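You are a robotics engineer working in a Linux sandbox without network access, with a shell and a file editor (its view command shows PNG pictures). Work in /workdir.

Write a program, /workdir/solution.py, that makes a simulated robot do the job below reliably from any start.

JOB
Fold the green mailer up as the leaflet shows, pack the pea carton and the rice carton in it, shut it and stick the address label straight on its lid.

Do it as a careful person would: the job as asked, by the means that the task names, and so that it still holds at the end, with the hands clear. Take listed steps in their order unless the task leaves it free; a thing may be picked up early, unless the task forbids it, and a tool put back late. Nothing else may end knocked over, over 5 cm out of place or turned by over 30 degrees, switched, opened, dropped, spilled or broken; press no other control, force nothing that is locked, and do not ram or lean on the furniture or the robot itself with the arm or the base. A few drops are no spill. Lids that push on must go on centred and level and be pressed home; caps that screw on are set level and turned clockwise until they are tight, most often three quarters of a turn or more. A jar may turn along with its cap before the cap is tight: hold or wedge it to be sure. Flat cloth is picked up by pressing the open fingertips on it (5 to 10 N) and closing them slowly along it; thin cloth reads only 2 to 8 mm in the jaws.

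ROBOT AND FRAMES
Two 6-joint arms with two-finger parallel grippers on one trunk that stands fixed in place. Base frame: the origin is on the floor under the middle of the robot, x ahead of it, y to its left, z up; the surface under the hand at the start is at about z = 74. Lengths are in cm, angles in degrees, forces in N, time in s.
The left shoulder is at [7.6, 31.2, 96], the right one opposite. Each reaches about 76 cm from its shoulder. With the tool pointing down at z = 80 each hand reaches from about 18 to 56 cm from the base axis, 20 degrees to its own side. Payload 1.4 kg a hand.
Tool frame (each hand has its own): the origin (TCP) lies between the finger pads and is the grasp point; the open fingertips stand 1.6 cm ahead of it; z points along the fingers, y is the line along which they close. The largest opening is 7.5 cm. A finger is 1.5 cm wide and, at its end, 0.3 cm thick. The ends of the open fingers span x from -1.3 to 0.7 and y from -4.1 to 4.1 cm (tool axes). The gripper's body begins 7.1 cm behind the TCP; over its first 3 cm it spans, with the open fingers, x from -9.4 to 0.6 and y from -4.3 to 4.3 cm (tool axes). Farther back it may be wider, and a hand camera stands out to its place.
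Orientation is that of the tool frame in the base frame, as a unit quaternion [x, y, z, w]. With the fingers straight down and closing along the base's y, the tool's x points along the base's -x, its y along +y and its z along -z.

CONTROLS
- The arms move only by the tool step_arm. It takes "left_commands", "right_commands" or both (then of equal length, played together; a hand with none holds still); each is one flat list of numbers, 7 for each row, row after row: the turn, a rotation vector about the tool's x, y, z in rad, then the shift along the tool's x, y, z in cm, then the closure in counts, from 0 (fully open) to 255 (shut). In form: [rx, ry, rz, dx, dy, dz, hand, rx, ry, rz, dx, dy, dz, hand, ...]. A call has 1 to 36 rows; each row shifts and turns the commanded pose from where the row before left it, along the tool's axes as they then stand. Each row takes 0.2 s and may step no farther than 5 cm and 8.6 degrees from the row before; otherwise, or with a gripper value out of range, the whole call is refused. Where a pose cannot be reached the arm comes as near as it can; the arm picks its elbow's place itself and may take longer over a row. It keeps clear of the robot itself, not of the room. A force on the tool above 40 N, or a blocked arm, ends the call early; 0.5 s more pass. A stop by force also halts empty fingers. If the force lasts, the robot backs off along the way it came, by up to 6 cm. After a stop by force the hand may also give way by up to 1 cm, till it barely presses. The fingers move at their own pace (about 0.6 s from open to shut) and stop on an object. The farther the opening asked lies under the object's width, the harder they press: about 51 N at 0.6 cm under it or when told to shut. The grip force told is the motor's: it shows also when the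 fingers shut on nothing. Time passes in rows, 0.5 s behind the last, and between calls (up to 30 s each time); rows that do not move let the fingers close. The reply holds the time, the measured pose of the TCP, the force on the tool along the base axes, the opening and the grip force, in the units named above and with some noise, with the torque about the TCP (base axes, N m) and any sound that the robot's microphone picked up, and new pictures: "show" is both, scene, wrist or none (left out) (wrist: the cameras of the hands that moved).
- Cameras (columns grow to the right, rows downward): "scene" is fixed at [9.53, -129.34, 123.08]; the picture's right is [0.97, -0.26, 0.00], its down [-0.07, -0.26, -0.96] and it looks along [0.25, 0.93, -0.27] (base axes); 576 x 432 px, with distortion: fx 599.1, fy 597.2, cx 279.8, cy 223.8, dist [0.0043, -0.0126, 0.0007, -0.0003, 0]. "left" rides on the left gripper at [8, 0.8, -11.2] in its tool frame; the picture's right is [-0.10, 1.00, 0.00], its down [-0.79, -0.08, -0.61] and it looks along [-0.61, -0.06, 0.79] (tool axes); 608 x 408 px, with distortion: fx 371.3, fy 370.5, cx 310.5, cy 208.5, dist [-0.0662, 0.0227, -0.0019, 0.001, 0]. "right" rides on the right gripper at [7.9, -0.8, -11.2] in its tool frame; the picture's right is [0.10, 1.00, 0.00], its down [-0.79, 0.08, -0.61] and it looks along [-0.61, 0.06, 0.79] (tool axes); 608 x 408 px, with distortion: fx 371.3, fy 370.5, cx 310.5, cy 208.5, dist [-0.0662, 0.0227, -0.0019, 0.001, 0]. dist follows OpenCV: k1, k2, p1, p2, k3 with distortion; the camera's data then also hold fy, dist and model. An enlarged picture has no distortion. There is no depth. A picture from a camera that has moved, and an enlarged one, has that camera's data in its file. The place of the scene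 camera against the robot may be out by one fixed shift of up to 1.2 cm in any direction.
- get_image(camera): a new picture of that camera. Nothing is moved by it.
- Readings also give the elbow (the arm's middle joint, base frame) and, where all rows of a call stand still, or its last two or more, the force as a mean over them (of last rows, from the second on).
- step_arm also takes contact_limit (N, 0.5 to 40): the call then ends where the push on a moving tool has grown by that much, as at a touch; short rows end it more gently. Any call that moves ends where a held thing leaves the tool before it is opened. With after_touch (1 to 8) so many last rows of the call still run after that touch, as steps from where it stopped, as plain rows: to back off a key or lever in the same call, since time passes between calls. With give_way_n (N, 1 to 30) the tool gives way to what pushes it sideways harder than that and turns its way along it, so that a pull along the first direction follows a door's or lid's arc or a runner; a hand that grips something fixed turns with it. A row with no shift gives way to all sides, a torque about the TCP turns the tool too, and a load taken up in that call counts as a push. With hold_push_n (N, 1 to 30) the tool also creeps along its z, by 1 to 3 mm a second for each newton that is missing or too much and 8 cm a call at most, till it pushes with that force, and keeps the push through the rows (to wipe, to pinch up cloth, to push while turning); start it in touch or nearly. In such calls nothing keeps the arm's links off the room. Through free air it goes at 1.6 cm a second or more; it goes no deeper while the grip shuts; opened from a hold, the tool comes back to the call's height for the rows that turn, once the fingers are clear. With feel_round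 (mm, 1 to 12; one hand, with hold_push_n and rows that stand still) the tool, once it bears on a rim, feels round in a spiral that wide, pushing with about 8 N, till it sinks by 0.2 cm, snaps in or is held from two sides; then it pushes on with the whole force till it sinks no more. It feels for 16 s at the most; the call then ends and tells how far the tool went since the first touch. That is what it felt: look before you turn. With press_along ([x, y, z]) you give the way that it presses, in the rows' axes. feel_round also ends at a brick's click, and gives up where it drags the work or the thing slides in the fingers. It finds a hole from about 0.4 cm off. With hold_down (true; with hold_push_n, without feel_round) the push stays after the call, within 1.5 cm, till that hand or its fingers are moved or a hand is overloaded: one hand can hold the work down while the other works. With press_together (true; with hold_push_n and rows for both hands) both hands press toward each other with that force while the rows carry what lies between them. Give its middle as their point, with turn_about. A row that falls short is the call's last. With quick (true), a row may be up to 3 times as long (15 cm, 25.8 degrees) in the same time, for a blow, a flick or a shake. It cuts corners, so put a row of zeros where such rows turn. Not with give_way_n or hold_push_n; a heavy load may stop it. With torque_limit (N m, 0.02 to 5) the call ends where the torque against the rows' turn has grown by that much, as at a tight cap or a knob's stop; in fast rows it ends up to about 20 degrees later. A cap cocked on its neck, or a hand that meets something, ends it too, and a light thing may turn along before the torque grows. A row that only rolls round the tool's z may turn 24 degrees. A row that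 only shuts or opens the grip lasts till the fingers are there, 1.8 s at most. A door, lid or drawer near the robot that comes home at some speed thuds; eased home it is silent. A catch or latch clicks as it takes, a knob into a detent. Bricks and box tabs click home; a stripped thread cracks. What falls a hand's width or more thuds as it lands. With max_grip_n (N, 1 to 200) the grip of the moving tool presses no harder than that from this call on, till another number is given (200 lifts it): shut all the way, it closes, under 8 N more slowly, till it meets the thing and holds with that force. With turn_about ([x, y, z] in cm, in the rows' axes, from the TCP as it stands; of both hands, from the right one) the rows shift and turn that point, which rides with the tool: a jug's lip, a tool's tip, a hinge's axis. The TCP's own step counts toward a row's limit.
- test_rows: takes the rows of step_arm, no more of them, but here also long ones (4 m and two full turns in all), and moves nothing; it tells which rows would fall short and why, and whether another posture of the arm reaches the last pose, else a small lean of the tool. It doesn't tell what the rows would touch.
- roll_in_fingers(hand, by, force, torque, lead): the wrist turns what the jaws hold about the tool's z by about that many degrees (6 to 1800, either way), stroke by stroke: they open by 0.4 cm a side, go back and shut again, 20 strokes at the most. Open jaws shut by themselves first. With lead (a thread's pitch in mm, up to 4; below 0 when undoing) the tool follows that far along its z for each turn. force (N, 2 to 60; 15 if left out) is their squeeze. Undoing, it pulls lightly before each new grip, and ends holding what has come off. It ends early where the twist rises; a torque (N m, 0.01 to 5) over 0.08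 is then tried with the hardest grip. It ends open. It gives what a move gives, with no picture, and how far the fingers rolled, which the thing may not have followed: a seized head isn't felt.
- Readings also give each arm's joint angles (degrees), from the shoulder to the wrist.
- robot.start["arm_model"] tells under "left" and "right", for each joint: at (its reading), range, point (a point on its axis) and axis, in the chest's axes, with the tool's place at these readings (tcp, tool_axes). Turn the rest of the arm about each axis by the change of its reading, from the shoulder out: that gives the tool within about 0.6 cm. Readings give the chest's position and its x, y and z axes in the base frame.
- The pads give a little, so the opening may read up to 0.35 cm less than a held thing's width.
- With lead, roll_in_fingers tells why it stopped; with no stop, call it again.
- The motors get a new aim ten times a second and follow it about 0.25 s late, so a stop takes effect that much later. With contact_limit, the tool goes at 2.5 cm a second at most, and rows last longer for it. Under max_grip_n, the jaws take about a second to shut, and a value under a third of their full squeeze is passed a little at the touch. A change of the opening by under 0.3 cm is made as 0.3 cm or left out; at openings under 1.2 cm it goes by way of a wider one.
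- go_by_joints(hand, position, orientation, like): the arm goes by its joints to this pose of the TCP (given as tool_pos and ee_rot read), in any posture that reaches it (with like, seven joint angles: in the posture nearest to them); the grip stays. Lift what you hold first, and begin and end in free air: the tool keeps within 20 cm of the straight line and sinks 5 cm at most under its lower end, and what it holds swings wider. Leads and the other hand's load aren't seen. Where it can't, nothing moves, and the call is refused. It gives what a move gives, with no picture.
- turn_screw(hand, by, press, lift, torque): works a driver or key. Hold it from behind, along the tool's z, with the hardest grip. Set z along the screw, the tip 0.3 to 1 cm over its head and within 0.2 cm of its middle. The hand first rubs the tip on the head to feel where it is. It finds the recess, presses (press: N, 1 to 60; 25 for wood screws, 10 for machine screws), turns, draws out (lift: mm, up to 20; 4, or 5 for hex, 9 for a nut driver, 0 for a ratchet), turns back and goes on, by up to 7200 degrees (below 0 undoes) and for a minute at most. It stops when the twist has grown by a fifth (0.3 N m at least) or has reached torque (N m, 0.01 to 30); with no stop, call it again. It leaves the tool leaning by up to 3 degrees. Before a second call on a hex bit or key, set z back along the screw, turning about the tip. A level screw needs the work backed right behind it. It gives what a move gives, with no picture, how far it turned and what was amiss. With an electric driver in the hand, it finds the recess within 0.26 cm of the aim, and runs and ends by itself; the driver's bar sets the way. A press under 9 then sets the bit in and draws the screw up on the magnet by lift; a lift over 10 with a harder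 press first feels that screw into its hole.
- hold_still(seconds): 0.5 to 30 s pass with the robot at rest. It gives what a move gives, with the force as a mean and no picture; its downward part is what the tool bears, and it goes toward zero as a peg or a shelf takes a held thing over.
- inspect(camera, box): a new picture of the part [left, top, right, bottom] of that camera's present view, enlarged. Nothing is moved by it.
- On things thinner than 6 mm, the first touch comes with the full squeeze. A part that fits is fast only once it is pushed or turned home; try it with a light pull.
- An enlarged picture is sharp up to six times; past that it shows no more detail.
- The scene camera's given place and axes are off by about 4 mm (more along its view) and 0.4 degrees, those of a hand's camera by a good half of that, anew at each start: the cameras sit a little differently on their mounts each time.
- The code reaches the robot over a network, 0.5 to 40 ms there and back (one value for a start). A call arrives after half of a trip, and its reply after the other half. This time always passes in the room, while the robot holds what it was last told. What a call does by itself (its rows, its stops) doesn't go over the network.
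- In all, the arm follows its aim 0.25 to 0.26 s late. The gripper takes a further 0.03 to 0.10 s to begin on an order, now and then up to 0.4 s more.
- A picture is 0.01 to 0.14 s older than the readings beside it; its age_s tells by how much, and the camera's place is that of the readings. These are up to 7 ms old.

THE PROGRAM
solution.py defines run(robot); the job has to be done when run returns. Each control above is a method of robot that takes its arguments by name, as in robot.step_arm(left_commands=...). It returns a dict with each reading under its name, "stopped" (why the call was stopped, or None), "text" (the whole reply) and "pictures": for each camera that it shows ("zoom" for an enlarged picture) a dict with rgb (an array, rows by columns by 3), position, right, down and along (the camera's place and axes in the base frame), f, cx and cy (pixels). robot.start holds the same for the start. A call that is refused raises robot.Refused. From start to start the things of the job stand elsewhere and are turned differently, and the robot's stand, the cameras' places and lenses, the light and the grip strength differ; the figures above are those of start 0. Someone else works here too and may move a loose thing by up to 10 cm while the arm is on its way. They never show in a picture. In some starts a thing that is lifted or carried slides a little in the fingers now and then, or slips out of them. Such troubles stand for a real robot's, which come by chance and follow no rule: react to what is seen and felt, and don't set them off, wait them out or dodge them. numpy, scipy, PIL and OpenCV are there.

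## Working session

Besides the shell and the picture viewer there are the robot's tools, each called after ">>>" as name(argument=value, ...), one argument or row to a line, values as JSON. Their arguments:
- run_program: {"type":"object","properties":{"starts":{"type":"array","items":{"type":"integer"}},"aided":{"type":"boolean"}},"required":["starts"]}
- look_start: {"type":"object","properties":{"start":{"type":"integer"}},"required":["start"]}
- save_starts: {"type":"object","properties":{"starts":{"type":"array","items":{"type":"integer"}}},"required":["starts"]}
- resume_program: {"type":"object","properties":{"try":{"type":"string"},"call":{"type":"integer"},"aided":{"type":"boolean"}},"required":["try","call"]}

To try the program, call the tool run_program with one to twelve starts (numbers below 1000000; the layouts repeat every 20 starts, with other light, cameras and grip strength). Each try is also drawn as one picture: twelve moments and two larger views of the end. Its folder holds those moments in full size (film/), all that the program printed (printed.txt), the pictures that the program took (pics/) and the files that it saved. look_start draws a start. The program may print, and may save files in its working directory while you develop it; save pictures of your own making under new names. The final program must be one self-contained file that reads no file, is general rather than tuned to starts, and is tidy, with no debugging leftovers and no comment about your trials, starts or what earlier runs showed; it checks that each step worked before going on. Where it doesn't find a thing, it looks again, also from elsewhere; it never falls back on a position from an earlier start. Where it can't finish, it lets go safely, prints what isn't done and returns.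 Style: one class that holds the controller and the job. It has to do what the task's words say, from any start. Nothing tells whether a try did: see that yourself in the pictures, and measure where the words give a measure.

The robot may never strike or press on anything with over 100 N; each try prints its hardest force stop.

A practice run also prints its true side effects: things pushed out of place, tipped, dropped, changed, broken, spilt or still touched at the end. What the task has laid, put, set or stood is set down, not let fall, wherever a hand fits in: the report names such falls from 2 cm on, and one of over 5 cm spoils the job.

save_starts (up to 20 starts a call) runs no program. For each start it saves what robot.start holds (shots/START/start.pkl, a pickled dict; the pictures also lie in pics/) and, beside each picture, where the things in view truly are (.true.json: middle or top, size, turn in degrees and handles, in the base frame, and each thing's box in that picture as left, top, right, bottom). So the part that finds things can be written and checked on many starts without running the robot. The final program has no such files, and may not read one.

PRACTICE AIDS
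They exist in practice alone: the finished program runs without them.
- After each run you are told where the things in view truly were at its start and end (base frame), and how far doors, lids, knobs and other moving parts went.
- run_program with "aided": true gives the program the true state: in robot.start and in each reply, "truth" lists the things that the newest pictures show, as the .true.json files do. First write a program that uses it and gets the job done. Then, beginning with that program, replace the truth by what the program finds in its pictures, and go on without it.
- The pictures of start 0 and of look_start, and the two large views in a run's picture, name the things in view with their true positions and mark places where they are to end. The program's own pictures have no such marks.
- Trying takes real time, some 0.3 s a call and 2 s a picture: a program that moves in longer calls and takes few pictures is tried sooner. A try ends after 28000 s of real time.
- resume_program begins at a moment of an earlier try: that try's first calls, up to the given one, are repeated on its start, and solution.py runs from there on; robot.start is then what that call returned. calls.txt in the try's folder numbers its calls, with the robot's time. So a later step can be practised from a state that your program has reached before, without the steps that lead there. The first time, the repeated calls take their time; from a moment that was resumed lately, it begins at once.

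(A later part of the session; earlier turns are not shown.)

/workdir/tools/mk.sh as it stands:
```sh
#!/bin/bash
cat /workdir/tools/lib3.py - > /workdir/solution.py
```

View /workdir/runs/054_start0/sheet0.png

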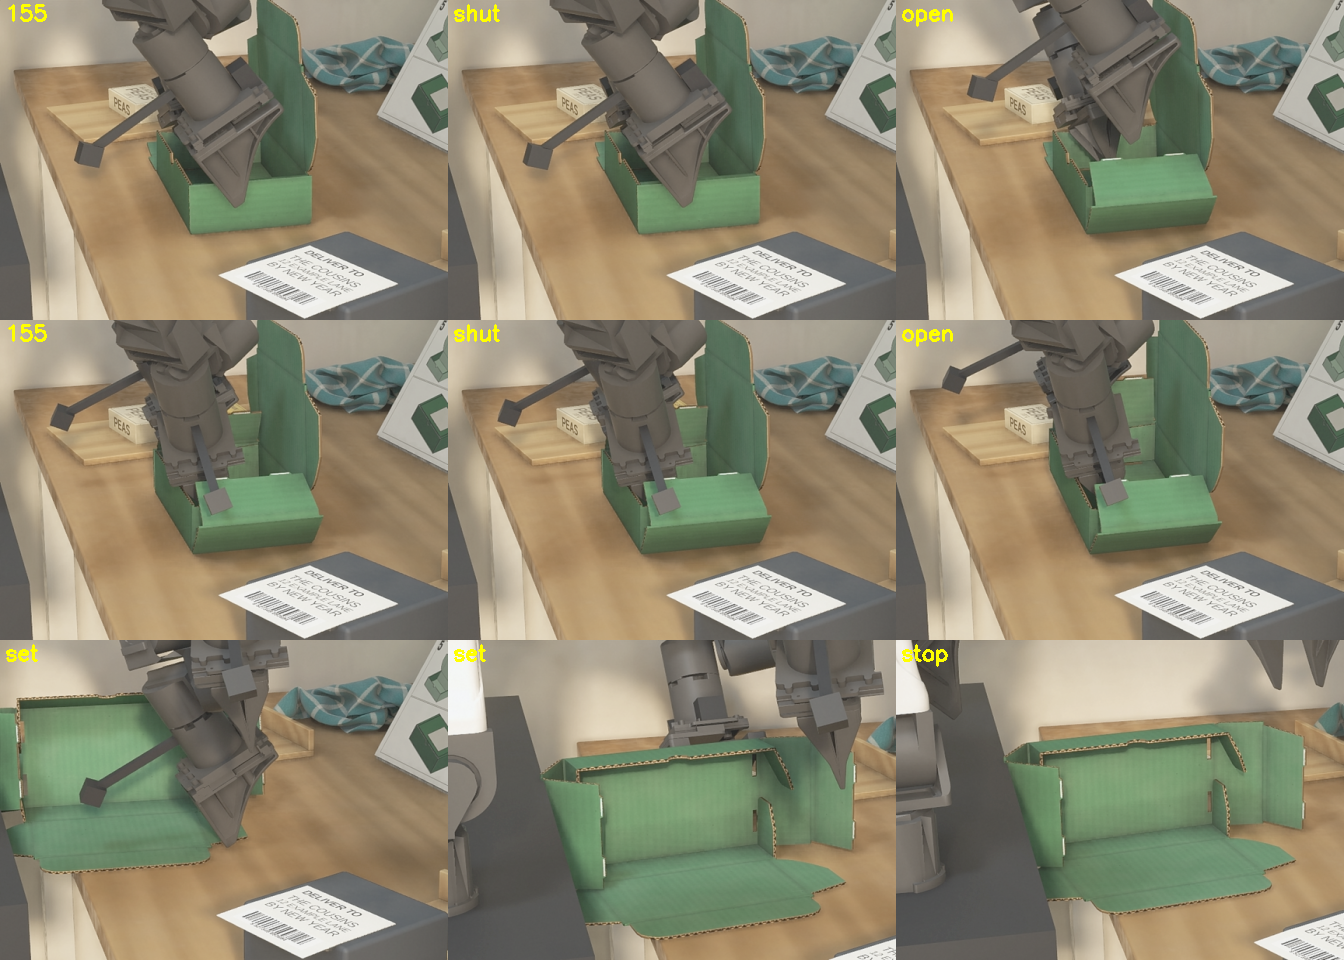

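```bash
cd /workdir; ls; cat tools/b.sh; cat tools/lib3.py
```

```text
pics
runs
shots
solution.py
start0
tools
#!/bin/bash
cd /workdir; (cat tools/s[0-9].py; echo "def run(robot):"; echo "    c=C(robot); $1") | tools/mk.sh; shift; python3 tools/dry.py ${@:-39.5,-3,0}
import json, pickle, time, re
import numpy as np, cv2
from scipy.spatial.transform import Rotation as Rot
np.set_printoptions(precision=1, suppress=True, linewidth=160)
DOWN=np.diag([-1.,1,-1]); MIR=np.diag([1.,-1,1])
def rz(a): return Rot.from_euler('z',a,degrees=True).as_matrix()
def ry(a): return Rot.from_euler('y',a,degrees=True).as_matrix()
def rx(a): return Rot.from_euler('x',a,degrees=True).as_matrix()
def sind(a): return np.sin(np.radians(a))
def cosd(a): return np.cos(np.radians(a))
def rot(axis,a):
    x,y,z=axis; c,s=np.cos(a),np.sin(a); C=1-c
    return np.array([[c+x*x*C,x*y*C-z*s,x*z*C+y*s],[y*x*C+z*s,c+y*y*C,y*z*C-x*s],[z*x*C-y*s,z*y*C+x*s,c+z*z*C]])
def logm(R):
    w=0.5*np.array([R[2,1]-R[1,2],R[0,2]-R[2,0],R[1,0]-R[0,1]]); s=np.linalg.norm(w); c=(np.trace(R)-1)/2
    if s<1e-7: return w if c>0 else Rot.from_matrix(R).as_rotvec()
    return w*np.arctan2(s,c)/s
class Arm:
    def __init__(s,start,h):
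        m=start['arm_model'][h]; k=[0,1,3,4,5,6]; s.k=k
        c=np.array(start['chest position'])
        s.q0=np.radians(np.array(m['at'])[k]); s.rng=np.radians(np.array(m['range'])[k])
        s.pt=np.array(m['point'])[k]+c; s.ax=np.array(m['axis'])[k]; s.ax/=np.linalg.norm(s.ax,axis=1)[:,None]
        s.tcp=np.array(m['tcp'])+c; s.R0=Rot.from_matrix(np.array(m['tool_axes']).T).as_matrix()
    def fk(s,q):
        R=np.eye(3); t=np.zeros(3); P=np.zeros((6,3)); A=np.zeros((6,3))
        for i in range(6):
            P[i]=R@s.pt[i]+t; A[i]=R@s.ax[i]
            Ri=rot(s.ax[i],q[i]-s.q0[i]); t=t+R@(s.pt[i]-Ri@s.pt[i]); R=R@Ri
        return R@s.tcp+t,R@s.R0,P,A
    def ik(s,p,R,q,it=40,lead=0):
        lo=s.rng[:,0]+np.radians([3,3,15,2.5,3,3])-lead; hi=s.rng[:,1]-np.radians([3,3,3,2.5,3,3])-lead; q=np.clip(q,lo,hi)
        for _ in range(it):
            p1,R1,P,A=s.fk(q); e=np.r_[p-p1,6*logm(R@R1.T)]; J=np.vstack([np.cross(A,p1-P).T,6*A.T])
            for k in range(2):
                dq=np.linalg.solve(J.T@J+(0.2+12*min(np.linalg.norm(e),1))*np.eye(6),J.T@e); out=((q<=lo)&(dq<0))|((q>=hi)&(dq>0))
                if not out.any(): break
                J[:,out]=0
            q=np.clip(q+dq*min(1,0.3/max(np.abs(dq).max(),1e-9)),lo,hi)
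            if np.abs(dq).max()<2e-3: break
        return q,np.linalg.norm(e[:3]),np.degrees(np.linalg.norm(e[3:])/6)
KQ=np.array([70,75,80,11,11,10.]); FRIC=np.radians([0.21,0.6,0.5,0.32,0.38,0.32]); SAG=np.radians([0,0.05,-0.22,0,0,0])
def H(fwd=0,inw=0,yaw=0): return ry(-fwd)@rx(inw)@rz(yaw)@DOWN
def P(q,R,w=0.,f=0,n=1,z=1.6,x=0.,F=(0,0,0),**S):
    """right-hand terms; f=+-1: point is on the pad of the finger at tool +-y"""
    return (np.array(q,float),R,w,np.array([x,f*w/2,z]),n,np.array(F,float),S)
HANDS=('left','right')
class C:
    def __init__(s,robot):
        s.robot=robot; s.r=robot.start if 'left_tool_pos' in robot.start else robot.hold_still(seconds=0.5)
        s.cmd={h:s.pose(h) for h in HANDS}
        s.arm={h:Arm(robot.start,h) for h in HANDS}; s.q={h:np.radians(np.array(s.r[h+'_joint angles'])[s.arm[h].k]) for h in HANDS}
        s.fr={h:np.zeros(6) for h in HANDS}; s.last=dict(s.q); s.T={}; s.upd(robot.start)
        s.most=np.zeros(2); s.t={}; s.lead={}; s.bias={}; [s.rest(h) for h in HANDS]; r=robot.get_image(camera='scene'); s.upd(r); s.scene=r['pictures']['scene']; s.snaps=[]; s.frame(); s.n=1; s.sync()
    def upd(s,r):
        for t in r.get('truth',[]) or []: s.T[t['name']]=t
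    def pose(s,h): return np.array(s.r[h+'_tool_pos'],float), Rot.from_quat(s.r[h+'_ee_rot']).as_matrix()
    def shape(s,**a):
        if type(s.robot).__name__=='Dry': s.robot.ang.update(a)
    def frame(s):
        m=s.T['green mailer']; s.phi=m['yaw']+90; s.o=np.array([m['centre'][0],m['centre'][1],74.]); s.M=rz(s.phi)
    def at(s,o,phi): s.o=np.array(o,float); s.phi=phi; s.M=rz(phi)
    def solve(s,h,p,R):
        a=s.arm[h]; d=p-a.pt[0]; j=np.r_[np.arctan2(d[1],d[0]),np.radians([25,85,60,90,0])]
        for _ in range(3): j,ep,er=a.ik(p,R,j,40)
        return j,ep,er
    def look(s):
        if type(s.robot).__name__!='Dry': s.upd(s.robot.get_image(camera='scene')); s.n+=1
        s.frame()
    def W(s,u,v,z): return s.o+s.M@np.array([u,v,z],float)
    def world(s,h,wp):
        if isinstance(wp,dict): return wp
        q,R,w,off,n,F,S=wp
        if h=='left': q=MIR@q; R=MIR@R@MIR; off=MIR@off; F=MIR@F
        R=s.M@R
        return dict(p=s.W(*q)-R@off,R=R,w=w,off=off,F=s.M@F,n=n,S=S)
    def command(s,h,t):
        a=s.arm[h]; j,ep,er=a.ik(t['p']+s.bias[h],t['R'],s.q[h],30,s.lead[h]); s.q[h]=j; p0,R0,Pj,Aj=a.fk(j)
        s.short[h]=np.maximum(s.short[h],(ep,er))
        if type(s.robot).__name__=='Dry': s.robot.want[h]=j
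        dq=np.cross(Aj,p0+R0@t['off']-Pj)@t['F']/100/KQ
        s.fr[h]=np.clip(s.fr[h]+(j+dq-s.last[h])/0.007,-1,1); s.last[h]=j+dq; s.lead[h]=dq+s.fr[h]*FRIC+SAG
        p1,R1=a.fk(j+s.lead[h])[:2]; s.gap[h]=np.maximum(s.gap[h],(np.linalg.norm(p1-p0),np.degrees(np.linalg.norm(logm(R1@R0.T)))))
        return p1,R1
    def sync(s):
        if type(s.robot).__name__=='Dry': return
        for h in HANDS:
            p,R=s.pose(h); p=p+V(0,0,0.5); s.r=s.robot.go_by_joints(hand=h,position=list(p),orientation=list(Rot.from_matrix(R).as_quat()),like=list(s.r[h+'_joint angles'])); s.n+=1; s.cmd[h]=(p,R); s.rest(h)
    def wait(s,t): s.r=s.robot.hold_still(seconds=t); s.n+=1
    def use(s,h): s.A=h; s.B=HANDS[h=='left']
    def rest(s,h):
        p,R=s.pose(h); s.q[h]=np.radians(np.array(s.r[h+'_joint angles'])[s.arm[h].k]); s.last[h]=s.q[h]; s.lead[h]=np.zeros(6); s.bias[h]=np.zeros(3)
        s.t[h]=dict(p=p,R=R,w=s.t[h]['w'] if h in s.t else s.r[h+'_width'],off=s.t[h]['off'] if h in s.t else V(0,0,1.6),F=np.zeros(3),n=1)
    def go(s,A=(),B=(),left=(),right=(),step=3,turn=7,show='none',soft=False,depth=0,**kw):
        if A or B: left,right=(A,B) if s.A=='left' else (B,A)
        ways={h:[s.world(h,w) for w in v] for h,v in (('left',left),('right',right)) if v}
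        own=[]; rs={h:[] for h in ways}; track={h:[] for h in ways}; s.short={h:np.zeros(2) for h in ways}; s.gap={h:np.zeros(2) for h in ways}
        for i in range(max(len(v) for v in ways.values())):
            n=1; seg={}
            for h,v in ways.items():
                a,b=s.t[h],v[min(i,len(v)-1)]; rv=Rot.from_matrix(a['R'].T@b['R']).as_rotvec(); seg[h]=(a,b,rv); s.t[h]=b
                n=int(max(n,b['n'] if i<len(v) else 1,np.ceil(np.linalg.norm(b['p']-a['p'])/step),np.ceil(np.degrees(np.linalg.norm(rv))/turn),np.ceil(np.linalg.norm(b['F']-a['F'])/5)))
            for f in np.arange(1,n+1)/n:
                d={}
                for h,(a,b,rv) in seg.items():
                    t={k:a[k]+f*(b[k]-a[k]) for k in ('p','w','off','F')}; t['R']=a['R']@Rot.from_rotvec(rv*f).as_matrix()
                    p1,R1=s.command(h,t); p,R=s.cmd[h]; d[h]=(p1-p,Rot.from_matrix(R.T@R1).as_rotvec(),int(round(255*(1-np.clip(t['w'],0,7.5)/7.5))))
                if type(s.robot).__name__=='Dry': s.robot.check(s,seg,f)
                k=int(max(max(np.linalg.norm(x[0])/4.8,np.linalg.norm(x[1])/0.145) for x in d.values()))+1
                own+=[i]*k
                for h,(dp,rv,g) in d.items():
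                    for _ in range(k):
                        p,R=s.cmd[h]; rs[h].append([*rv/k,*R.T@dp/k,g]); s.cmd[h]=(p+dp/k,R@Rot.from_rotvec(rv/k).as_matrix()); track[h].append(s.cmd[h])
        for h,(ep,er) in s.short.items():
            if ep>0.5 or er>2.5: print(f'   short {h} {ep:.1f}cm {er:.0f}deg')
        n=max(len(v) for v in rs.values())
        for i in range(0,n,36):
            a={h+'_commands':[float(x) for r in v[i:i+36] for x in r] for h,v in rs.items()}
            s.r=s.robot.step_arm(show=show if i+36>=n else 'none',**a,**kw); s.upd(s.r); s.n+=1
            bad=[l for l in s.r['text'].split('\n') if any(k in l for k in ('reach','short','sound','heard','click','left the','thud'))]
            if bad and not s.r['stopped']: print('   !!',[b[:120] for b in bad])
            if s.r['stopped']:
                print('STOP',s.r['stopped'][:70],s.gap)
                keep={h:s.t[h] for h in HANDS if h not in ways}; s.say('   at stop',*HANDS)
                if 'left the tool' in s.r['stopped'] and depth<4:
                    j=own[min(i+int(re.search(r'row (\d+)',s.r['stopped']).group(1))-1,len(own)-1)]; more={h:v[min(j,len(v)-1):] for h,v in (('left',left),('right',right)) if v}
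                    for h in ways: s.cmd[h]=s.pose(h); s.rest(h); s.t[h]['w']=s.r[h+'_width']-0.1
                    for h,t in keep.items():
                        if np.any(t['F']) and -s.r[h+'_wrist_force'][2]*t['F'][2]<0.55*t['F'][2]**2: s.cmd[h]=s.pose(h); s.rest(h); s.go(**{h:[t]})
                    return s.go(**more,step=step,turn=turn,show=show,soft=soft,depth=depth+1,**kw)
                for h in HANDS: s.cmd[h]=s.pose(h); s.rest(h)
                if not soft: s.snap('stop'); raise SystemError('stopped')
                return False
            m=re.search(r'out of reach.*?row (\d+)',s.r['text'])
            if m:
                for h in ways: s.cmd[h]=track[h][i+int(m.group(1))-1]; s.rest(h)
                return False
        for h in ways: s.most=np.maximum(s.most,s.gap[h])
        return True
    def where(s,h):
        p,R=s.pose(h); q=s.M.T@(p+R@s.t[h]['off']-s.o)
        return MIR@q if h=='left' else q
    def tilt(s,h):
        z=s.M.T@s.pose(h)[1][:,2]; z=MIR@z if h=='left' else z
        return np.round(np.degrees([np.arctan2(z[0],-z[2]),np.arcsin(z[1])])).astype(int)
    def force(s,h):
        q=s.M.T@np.array(s.r[h+'_wrist_force']); return MIR@q if h=='left' else q
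    def say(s,tag,*hs):
        if type(s.robot).__name__=='Dry': return
        hs=[getattr(s,h) if len(h)==1 else h for h in hs]
        print(tag,*[f"{h[0].upper()}{s.where(h)} F{np.round(s.force(h)).astype(int)} w{s.r[h+'_width']:.2f} t{s.tilt(h)}" for h in hs])
    def zoom(s,Pt,size):
        c=s.scene
        d=np.array(Pt)-c['position']; z=d@c['along']
        u=c['f']*(d@c['right'])/z+c['cx']; v=c['f']*(d@c['down'])/z+c['cy']; w=c['f']*size/z/2
        u=np.clip(u,w,576-w); v=np.clip(v,.75*w,432-.75*w)
        r=s.robot.inspect(camera='scene',box=[int(max(0,u-w)),int(max(0,v-.75*w)),int(min(576,u+w)),int(min(432,v+.75*w))]); s.upd(r); s.n+=1
        return r['pictures']['zoom']['rgb']
    def probe(s,tag=''):
        if type(s.robot).__name__=='Dry': return
        s.zoom(s.W(6.15,0,3),7); s.zoom(s.W(0,10,5),16); s.zoom(s.W(-2,-9,4),14)
        if tag: print(f'[{s.n}]',tag,s.angles())
    def ang(s,n): return s.T.get('green mailer '+n,{}).get('now',0)
    def angles(s):
        return ' '.join(''.join(w[0] for w in n[13:].split())+'='+str(round(t['now'])) for n,t in sorted(s.T.items()) if 'now' in t and abs(t['now'])>2.5)
    def snap(s,tag,cam='scene',q=(0,0,5),size=48,box=None):
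        if type(s.robot).__name__=='Dry': return print('--',tag,end=' ')
        if cam=='scene': im=s.zoom(s.W(*q),size)
        elif box: r=s.robot.inspect(camera=cam,box=list(box)); s.upd(r); im=r['pictures']['zoom']['rgb']; s.n+=1
        else: r=s.robot.get_image(camera=cam); s.upd(r); im=r['pictures'][cam]['rgb']; s.n+=1
        m=s.T['green mailer']
        print(f'[{s.n}]',tag,s.angles(),'|',*m['centre'][:2],m['yaw']+90,m['tilt'] or '')
        im=cv2.resize(im,(448,320),interpolation=cv2.INTER_AREA); im=(255*(im/255.)**0.75).astype('u1'); cv2.putText(im,tag,(5,20),0,0.7,(255,255,0),2)
        s.snaps.append(im); s.sheet()
    def sheet(s):
        k=(len(s.snaps)-1)//12; name=f'sheet{k}.png'; ims=list(s.snaps)[12*k:]; cols=3 if len(ims)<=9 else 4
        while len(ims)%cols: ims.append(ims[0]*0)
        cv2.imwrite(name,np.vstack([np.hstack(ims[i:i+cols]) for i in range(0,len(ims),cols)])[...,::-1])
def V(*a): return np.array(a,float)
def reach(h,p,least=0):
    """tilt (fwd,inw) that the hand needs at world point p"""
    d=V(p[0]-6,(p[1] if h=='right' else -p[1])+30); r=np.linalg.norm(d)
    return d/r*np.clip((r-47)*2.2,least,45)
```

```bash
cd /workdir; cat tools/s0.py tools/s1.py tools/s2.py tools/s3.py
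```

```text
LAY=[(42,-0.3),(41.4,-4.9),(48.4,-8.8),(42.6,-6.7),(38.8,-15.7),(43.8,0.2),(38,4.1),(35.3,-3.7),(37.6,8.3),(36.7,-9.1),(40.4,-1.9),(47,-12.1),(47.8,-8),(43.7,-0.7),(36.1,15.2),(37.7,-6.8),(42.4,-5.4),(38.5,-10.5),(36.2,0.7),(38.3,8.2)]
XE=[24.5,22,34,28,24,25,25,19.5,19,20,24,28,33,25,20.5,24,29,25,23,23]
def target(c):
    k=np.argmin(np.linalg.norm(np.array(LAY)-c.o[:2],axis=1)); T=c.T; r2=lambda a:rz(a)[:2,:2]
    a,b=[np.array(T[n+' carton']['centre'][:2]) for n in ('pea','rice')]; d=a-b; box=V((16,8.5),(16,-8.5),(-16,-8.5),(-16,8.5))
    G=(a+b)/2+box@r2(np.degrees(np.arctan2(d[1],d[0]))).T; l=T['address label']; y=l['yaw']+90
    L=l['centre'][:2]+r2(y)@[8.6,0]+box@r2(y).T
    c.xe=XE[k]
    return max(38.5,XE[k]+(14.7 if XE[k]<29 else 9)),np.clip(0,L[:,1].max()+24,G[:,1].min()-24)
def drag(c,x,y,N=13):
    o,phi=c.o-V(0,0,74),c.phi; c.o=V(0,0,74); c.M=np.eye(3)
    sg={'left':1,'right':-1}; mir=lambda h,p:MIR@p if h=='left' else p
    spot={h:V(np.clip(-phi/6,-3.5,3.5)*-sg[h],18.3*sg[h],0.3) for h in HANDS}
    src={h:o+rz(phi)@spot[h] for h in HANDS}; dst={h:V(x,y,0)+rz(-0.11*phi)@spot[h] for h in HANDS}
    R={h:H(*(reach(h,src[h])+reach(h,dst[h]))/2+V(3-np.clip(3*(29-src[h][0]),0,18),4),90) for h in HANDS}
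    wp=lambda h,p,**k:P(mir(h,p),R[h],**k)
    both=lambda f:c.go(**{h:f(h) for h in HANDS})
    both(lambda h:[wp(h,src[h]+V(0,0,14)),wp(h,src[h]+V(0,0,2))])
    both(lambda h:[wp(h,src[h],n=3),wp(h,src[h],n=4,F=(0,0,-N))])
    tip=lambda h:mir(h,c.where(h))*V(1,1,0)+V(0,0,0.3)
    aim={h:dst[h]+tip(h)-src[h] for h in HANDS}; k={h:0.5 for h in HANDS}
    for i in range(45):
        p={h:tip(h) for h in HANDS}; mid=sum(p.values())/2; d=p['left']-p['right']; g=aim['left']-aim['right']
        turn=np.degrees(np.arctan2(np.cross(d,g)[2],d@g)); shift=sum(aim.values())/2-mid
        way={h:shift+np.radians(turn)*np.cross(V(0,0,1),p[h]-mid) for h in HANDS}; L={h:np.linalg.norm(way[h]) for h in HANDS}; far=max(L.values())
        if far<0.9: break
        lead={h:way[h]*min(1,2/far) for h in HANDS}
        if not both(lambda h:[wp(h,p[h]+lead[h],n=3,F=mir(h,k[h]*N*way[h]/max(L[h],0.5*far)+V(0,0,-N)))]): break
        for h in HANDS:
            got=(tip(h)-p[h])@way[h]/L[h]; k[h]=np.clip(k[h]+0.06*(0.6*np.linalg.norm(lead[h])-got+0.2),0.3,0.9)
    p={h:tip(h) for h in HANDS}
    both(lambda h:[wp(h,p[h],n=3,F=(0,0,-N)),wp(h,p[h],n=2),wp(h,p[h]+V(0,0,4),n=2),wp(h,p[h]+V(0,0,12))])
    c.sync(); c.look(); print('goal',round(x,1),round(y,1),'got',c.o,c.phi,'steps',i)
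def place(c):
    g=target(c)
    for i in range(3):
        if np.linalg.norm(c.o[:2]-g)>1.5 or abs(c.phi)>3.5: drag(c,*g)
        if type(c.robot).__name__=='Dry': c.robot.truth[0].update(centre=[*g,74],yaw=-90); c.upd(c.robot.reply()); c.frame(); break
    c.snap('dragged')
def stage1(c,top=154,hold=20,up=76):
    c.use('right' if c.o[1]>1 else 'left')
    RR=lambda t,i=0:H(t,i,90); v=-4.5; hq=V(10.3,-4.5,0.3)
    RL=H(2+2*max(0,c.o[0]-41),32,70)
    arc=lambda a,r=17.6:V(6.15-r*cosd(a),v,r*sind(a))
    frc=lambda a,N,T:N*V(cosd(a),0.2,-sind(a))+T*V(sind(a),0,cosd(a))
    c.go(B=[P(hq+(0,-8,12),RL),P(hq+(0,0,2),RL)],A=[P((-13,v-6,12),RR(3),7,1),P((-13,v,2.5),RR(3),7,1)])
    c.go(B=[P(hq,RL,n=3),P(hq,RL,F=(0,0,-18),n=6)]); z=-0.8
    if c.o[0]-c.xe>11.5:
      z=0.9
      for t,i,N in ((2,0,6),(2,-4,6),(3,4,7),(0,0,8),(5,-2,5),(0,-7,7)):
        R=RR(t,i); e=arc(0)
        c.go(A=[P((-13,v,1.2),R,7,1),P((-12.6,v,0),R,7,1,n=3,F=(0,0,-3)),P(e,R,7,1,n=4,F=(N+2,0.2*N,-3)),P(e,R,7,1,n=2,F=(N,0.2*N,-1))])
        a=c.where(c.A); c.say('edge','A','B'); ok=a[0]<-10.2; b=a
        if ok: c.go(A=[P(arc(k),RR(t-0.55*k,i),7,1,n=4,F=frc(k,N,2),base=k,bw=k) for k in (4,9,14)]); b=c.where(c.A); ok=b[0]-a[0]<1.6
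        if ok: c.go(A=[P(arc(k),RR(t-0.5*k,i),7,1,n=3,F=frc(k,N,2),base=k,bw=k) for k in (21,27,33)]); b=c.where(c.A); ok=b[0]-a[0]<4.2
        print('lift',t,i,N,b-a,ok)
        if ok: break
        c.go(A=[P(b+V(0,0,1),R,7,1),P((-13,v,3),R,7,1)]); c.look()
      
      c.go(A=[P(arc(22),RR(-7,i),7,1,n=2,F=frc(20,3,0),base=20,bw=20),P(arc(13),RR(0,i),7,1,n=2,base=10,bw=10),P(arc(12,19.5),RR(10,i),7,1,n=2)]); c.look(); c.frame()
    v=-6.5; T=lambda a:RR(np.interp(a,(10,35,up),(25,34,82-up)),45); d=lambda a,k:k*V(cosd(a+8),0,-sind(a+8))-V(0.1,0,0.1)
    c.go(A=[P((-12.5,v-1,7),RR(15,30),6,1),P((-12.5,v,z),T(0),6,1),P((-10.2,v,z),T(0),6,1,n=3)]+[P(arc(a)+d(a,k),T(a),6,1,n=2,F=frc(a,0,2),base=a-3,bw=a-3) for a,k in ((15,1.8),(25,2.2),(36,2.6),(48,2.7),(62,2.7))]); c.say('under','A')
    g=lambda a,n=2:P(arc(a)+d(a,2.7),T(a),0,1,n=n,F=frc(a,0,2),base=a-3,bw=a-3)
    c.go(A=[g(62,5),g(62),g(up,4)]); c.say('pinch','A'); c.wait(8)
    wall=lambda a,t,f,w=0,r=2.7,n=2,b=0,**S:P(arc(a,12.3)+V(-r*cosd(t),0,0.15+r*sind(t))+b*RR(90-t,45)[:,2],RR(90-t,45),w,0,n=n,F=(0,0,-f),base=a,fw=t-a,**S)
    c.go(A=[wall(60,72,0,bw=60),wall(48,60,0,bw=48)])
    c.go(B=[P(hq+(0,0,0),RL,n=3),P(hq+(1,-2,5),RL),P(hq+(-2,-20,16),RL)])
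    c.go(A=[wall(38,60,3,bw=42),wall(28,65,4),wall(17,70,4),wall(7,75,4),wall(0,80,5),wall(0,90,5)]); 
    c.go(A=[wall(0,t,4) for t in (100,112)]+[wall(0,100,3),wall(0,80,1),wall(0,75,1,w=4,n=4),wall(0,75,0,w=4,b=-8)]); c.snap('front'); c.frame()
def squash(c,h,g,top,R,v,dz,other=lambda t:()):
    """hand h presses wall g (-1 front, 1 back) down to top"""
    at=lambda t,r=4.1:V(g*(6.15+r*cosd(t)+0.3*sind(t)),v,0.15+r*sind(t)-0.25*cosd(t)+dz)
    t=138; f=5
    for i in range(12):
        c.go(**{h:[P(at(t),R,n=3,F=f*V(-g*0.3,0,-0.95))]},**dict(other(min(t,top)))); m=c.where(h)
        du,z=6.15-g*m[0],m[2]-dz-0.15; got=180-np.degrees(np.arctan2(z,du)-np.arcsin(0.36/np.hypot(z,du))); print(round(got),end=' ')
        if got>top-1: break
        t=min(t+5,top); f+=np.clip((t-got)*0.2,0.7,2)
    return t,f
def front(c,top=151,hold=10):
    hq=V(2,-6.5,0.3); RH=H(10,32,80); v=-5; R=lambda t:H(np.interp(t,(60,140),(25,15)),25,90)
    c.go(A=[P((-2.2,v-3,11),R(150))],B=[P(hq+(0,-6,14),RH)]); press(c,hq,RH,16,9)
    c.go(A=[P((-2.2,v,1.5),R(150)),P((-2.2,v,0.3),R(150),n=3),P((-2.2,v,0.3),R(150),n=5,F=(0,0,-9))]); dz=c.where(c.A)[2]-0.3
    at=lambda t,r=4.2:V(-6.15-r*cosd(t)-0.4*sind(t),v,0.15+r*sind(t)-0.2*cosd(t)+dz*np.clip((t-90)/40,0,1))
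    push=lambda t,f,r=4.2,n=2:P(at(t,r),R(t),n=n,F=f*V(sind(t),0,cosd(t)),fw=max(t,60))
    c.go(A=[P((-3,v,8),R(120)),push(60,0,9),push(35,0,7),push(40,0)]+[push(t,np.interp(t,(55,140),(0,6))) for t in (60,80,100,115,130)])
    squash(c,c.A,-1,top,R(150),v,dz)
    c.say('fold','A'); c.snap('fold'); c.wait(hold)
    c.go(A=[push(t,f) for t,f in ((140,4),(120,2),(100,0.5),(80,0))]+[push(80,0,10)]); c.go(B=lift(c,hq,RH)); c.snap('front'); c.frame()
def press(c,q,R,N,up=12):
    """B presses at q"""
    c.go(B=[P(V(*q)+(0,0,up),R),P(V(*q)+(0,0,2),R)]); c.go(B=[P(q,R,n=3),P(q,R,F=(0,0,-N),n=5)])
def lift(c,q,R,up=12): return [P(q,R,n=3),P(V(*q)+(0,0,3),R),P(V(*q)+(0,0,up),R)]
def stage2(c,top=151,hold=10):
    c.use('left'); r=12.5; dv=0
    def wing(t,w=0,fn=0,fr=0,d=(0,0),n=2,om=None,**S):
        om=np.interp(t,(40,60,85,110,148),(42,25,3,0,-12)) if om is None else om
        rh=V(cosd(t),0,sind(t)); nh=V(-sind(t),0,cosd(t)); Q=Rot.from_rotvec(-np.radians(om)*rh).as_matrix()
        return P(V(6.15,-9.3+d[0]+dv,0.15)+r*rh+Q@V(0,-1.3,0)+d[1]*nh,Q@H(t-90,70,90),w,n=n,F=fn*nh-fr*rh,**(S or dict(bw=t,llw=om,rlw=om)))
    hq=V(-0.5,-4,0.3); RH=H(14,28,80); t0=38
    c.go(A=[wing(t0,7.5,d=(-9,9),bw=36),wing(t0,7.5,d=(-6,-0.8),bw=36)],B=[P(hq+(0,-4,14),RH)]); 
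    RP=H(5,28,90); c.go(B=[P((2.4,-5,9),RP),P((2.4,-5,1.5),RP),P((2.4,-5,0.3),RP,n=3),P((2.4,-5,0.3),RP,n=5,F=(0,0,-9))]); dz=c.where(c.B)[2]-0.3
    c.go(B=[P((2.4,-5,0.3),RP,n=2),P((2.4,-5,2),RP)]); press(c,hq,RH,15,3)
    c.go(A=[wing(t0,7.5,d=(0,-0.8),n=4,bw=36)]); 
    c.go(A=[wing(t0+3,0,n=5),wing(t0+3,0,n=3)])
    c.go(A=[wing(t,0,np.interp(t,(42,65),(0,2.3)),2,n=3) for t in (50,60,70,80,88)]+[wing(88,0,2.3,7)]); 
    m=c.where(c.A); r=m[2]-0.15; dv=m[1]+10.6; c.go(A=[wing(88,0,2.3,8)])
    c.go(B=lift(c,hq,RH,6)+[P(hq+(-3,-16,13),RH),P(hq+(-3,-24,18),RH)]); 
    fr=lambda t:np.interp(t,(90,120,147),(8,7,4))
    c.go(A=[wing(t,0,2.5,fr(t)) for t in (100,110,120)]); 
    c.go(A=[wing(t,0,2.7,fr(t),n=3) for t in (128,135,142)])
    c.go(B=[P((2.5,-14,15),RP),P((2.5,-5,8),RP),P((2.8,-5,4.2),RP)])
    squash(c,c.B,1,top,RP,-5,dz,lambda t:{c.A:[wing(max(t,142),0,2,3,n=3)]}); c.say('top','A','B'); c.snap('top')
    c.wait(hold)
    c.go(B=[P((2.8,-5,3.5),RP,n=3),P((2.5,-5,8),RP),P((2.5,-16,15),RP),P((-2,-26,18),RP)],A=[wing(142,0,2.7,4,n=3)])
    c.go(A=[wing(t,0,f,3,n=4) for t,f in ((135,1.8),(120,1.2),(105,0.6),(92,0))]+[wing(92,6,n=4),wing(92,6,d=(-8,0))]); c.snap('back'); c.frame()
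def ears(c,h,top=150,hold=8):
    c.use(h); hq=V(-0.5,-5,0.3); RH=H(14,30,80); k=h[0]
    RB=lambda e:H(*[np.interp(e,(35,70,100,140),x) for x in ((0,20,36,40),(48,48,36,32),(0,-20,-52,-72))])
    RF=lambda e:H(*[np.interp(e,(0,70,120,150),x) for x in ((12,24,12,-4),(18,30,32,30),(-76,-70,-76,-78))])
    def ear(g,e,z=1.6,f=1.2,r=0,d=0.9,a=None):
        r=r or np.interp(e,(0,120),(3.2,4.5))
        return P((g*(6.4-r*sind(e)+d*cosd(e)),-10-r*cosd(e)-d*sind(e),z),(RB if g>0 else RF)(e),n=2,F=f*V(-g*cosd(e),sind(e),0),**{k+('be' if g>0 else 'fe'):a or max(e,0)})
    c.go(A=[P((-3,-19,14),H(14,35,40)),P((6,-24,12),RB(0))],B=[P(hq+(-2,-14,14),RH),P(hq+(0,-4,14),RH)]); press(c,hq,RH,13,9)
    c.go(A=[P((12.3,-20,4),RB(0)),P((12.3,-12.7,1.6),RB(0))]+[ear(1,e) for e in np.linspace(0,top,8)]); c.say('be','A'); c.wait(hold)
    c.go(A=[ear(1,120,f=0),ear(1,95,f=0),ear(1,70,3,0,a=88),ear(1,60,8,0,8,a=88),P((-9,-19,9),RF(0)),P((-12.3,-13,7),RF(0)),P((-12.3,-12.7,1.6),RF(0))]); c.probe('back ear')
    c.go(A=[ear(-1,e) for e in np.linspace(0,top,8)]); c.say('fe','A'); c.snap('fe'); c.wait(hold)
    c.go(A=[ear(-1,120,f=0),ear(-1,100,2.5,0),ear(-1,80,5,0,4,a=88),ear(-1,70,10,0,7,a=88)]); c.go(B=lift(c,hq,RH)); c.probe(); c.snap('ears'); c.frame()
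```

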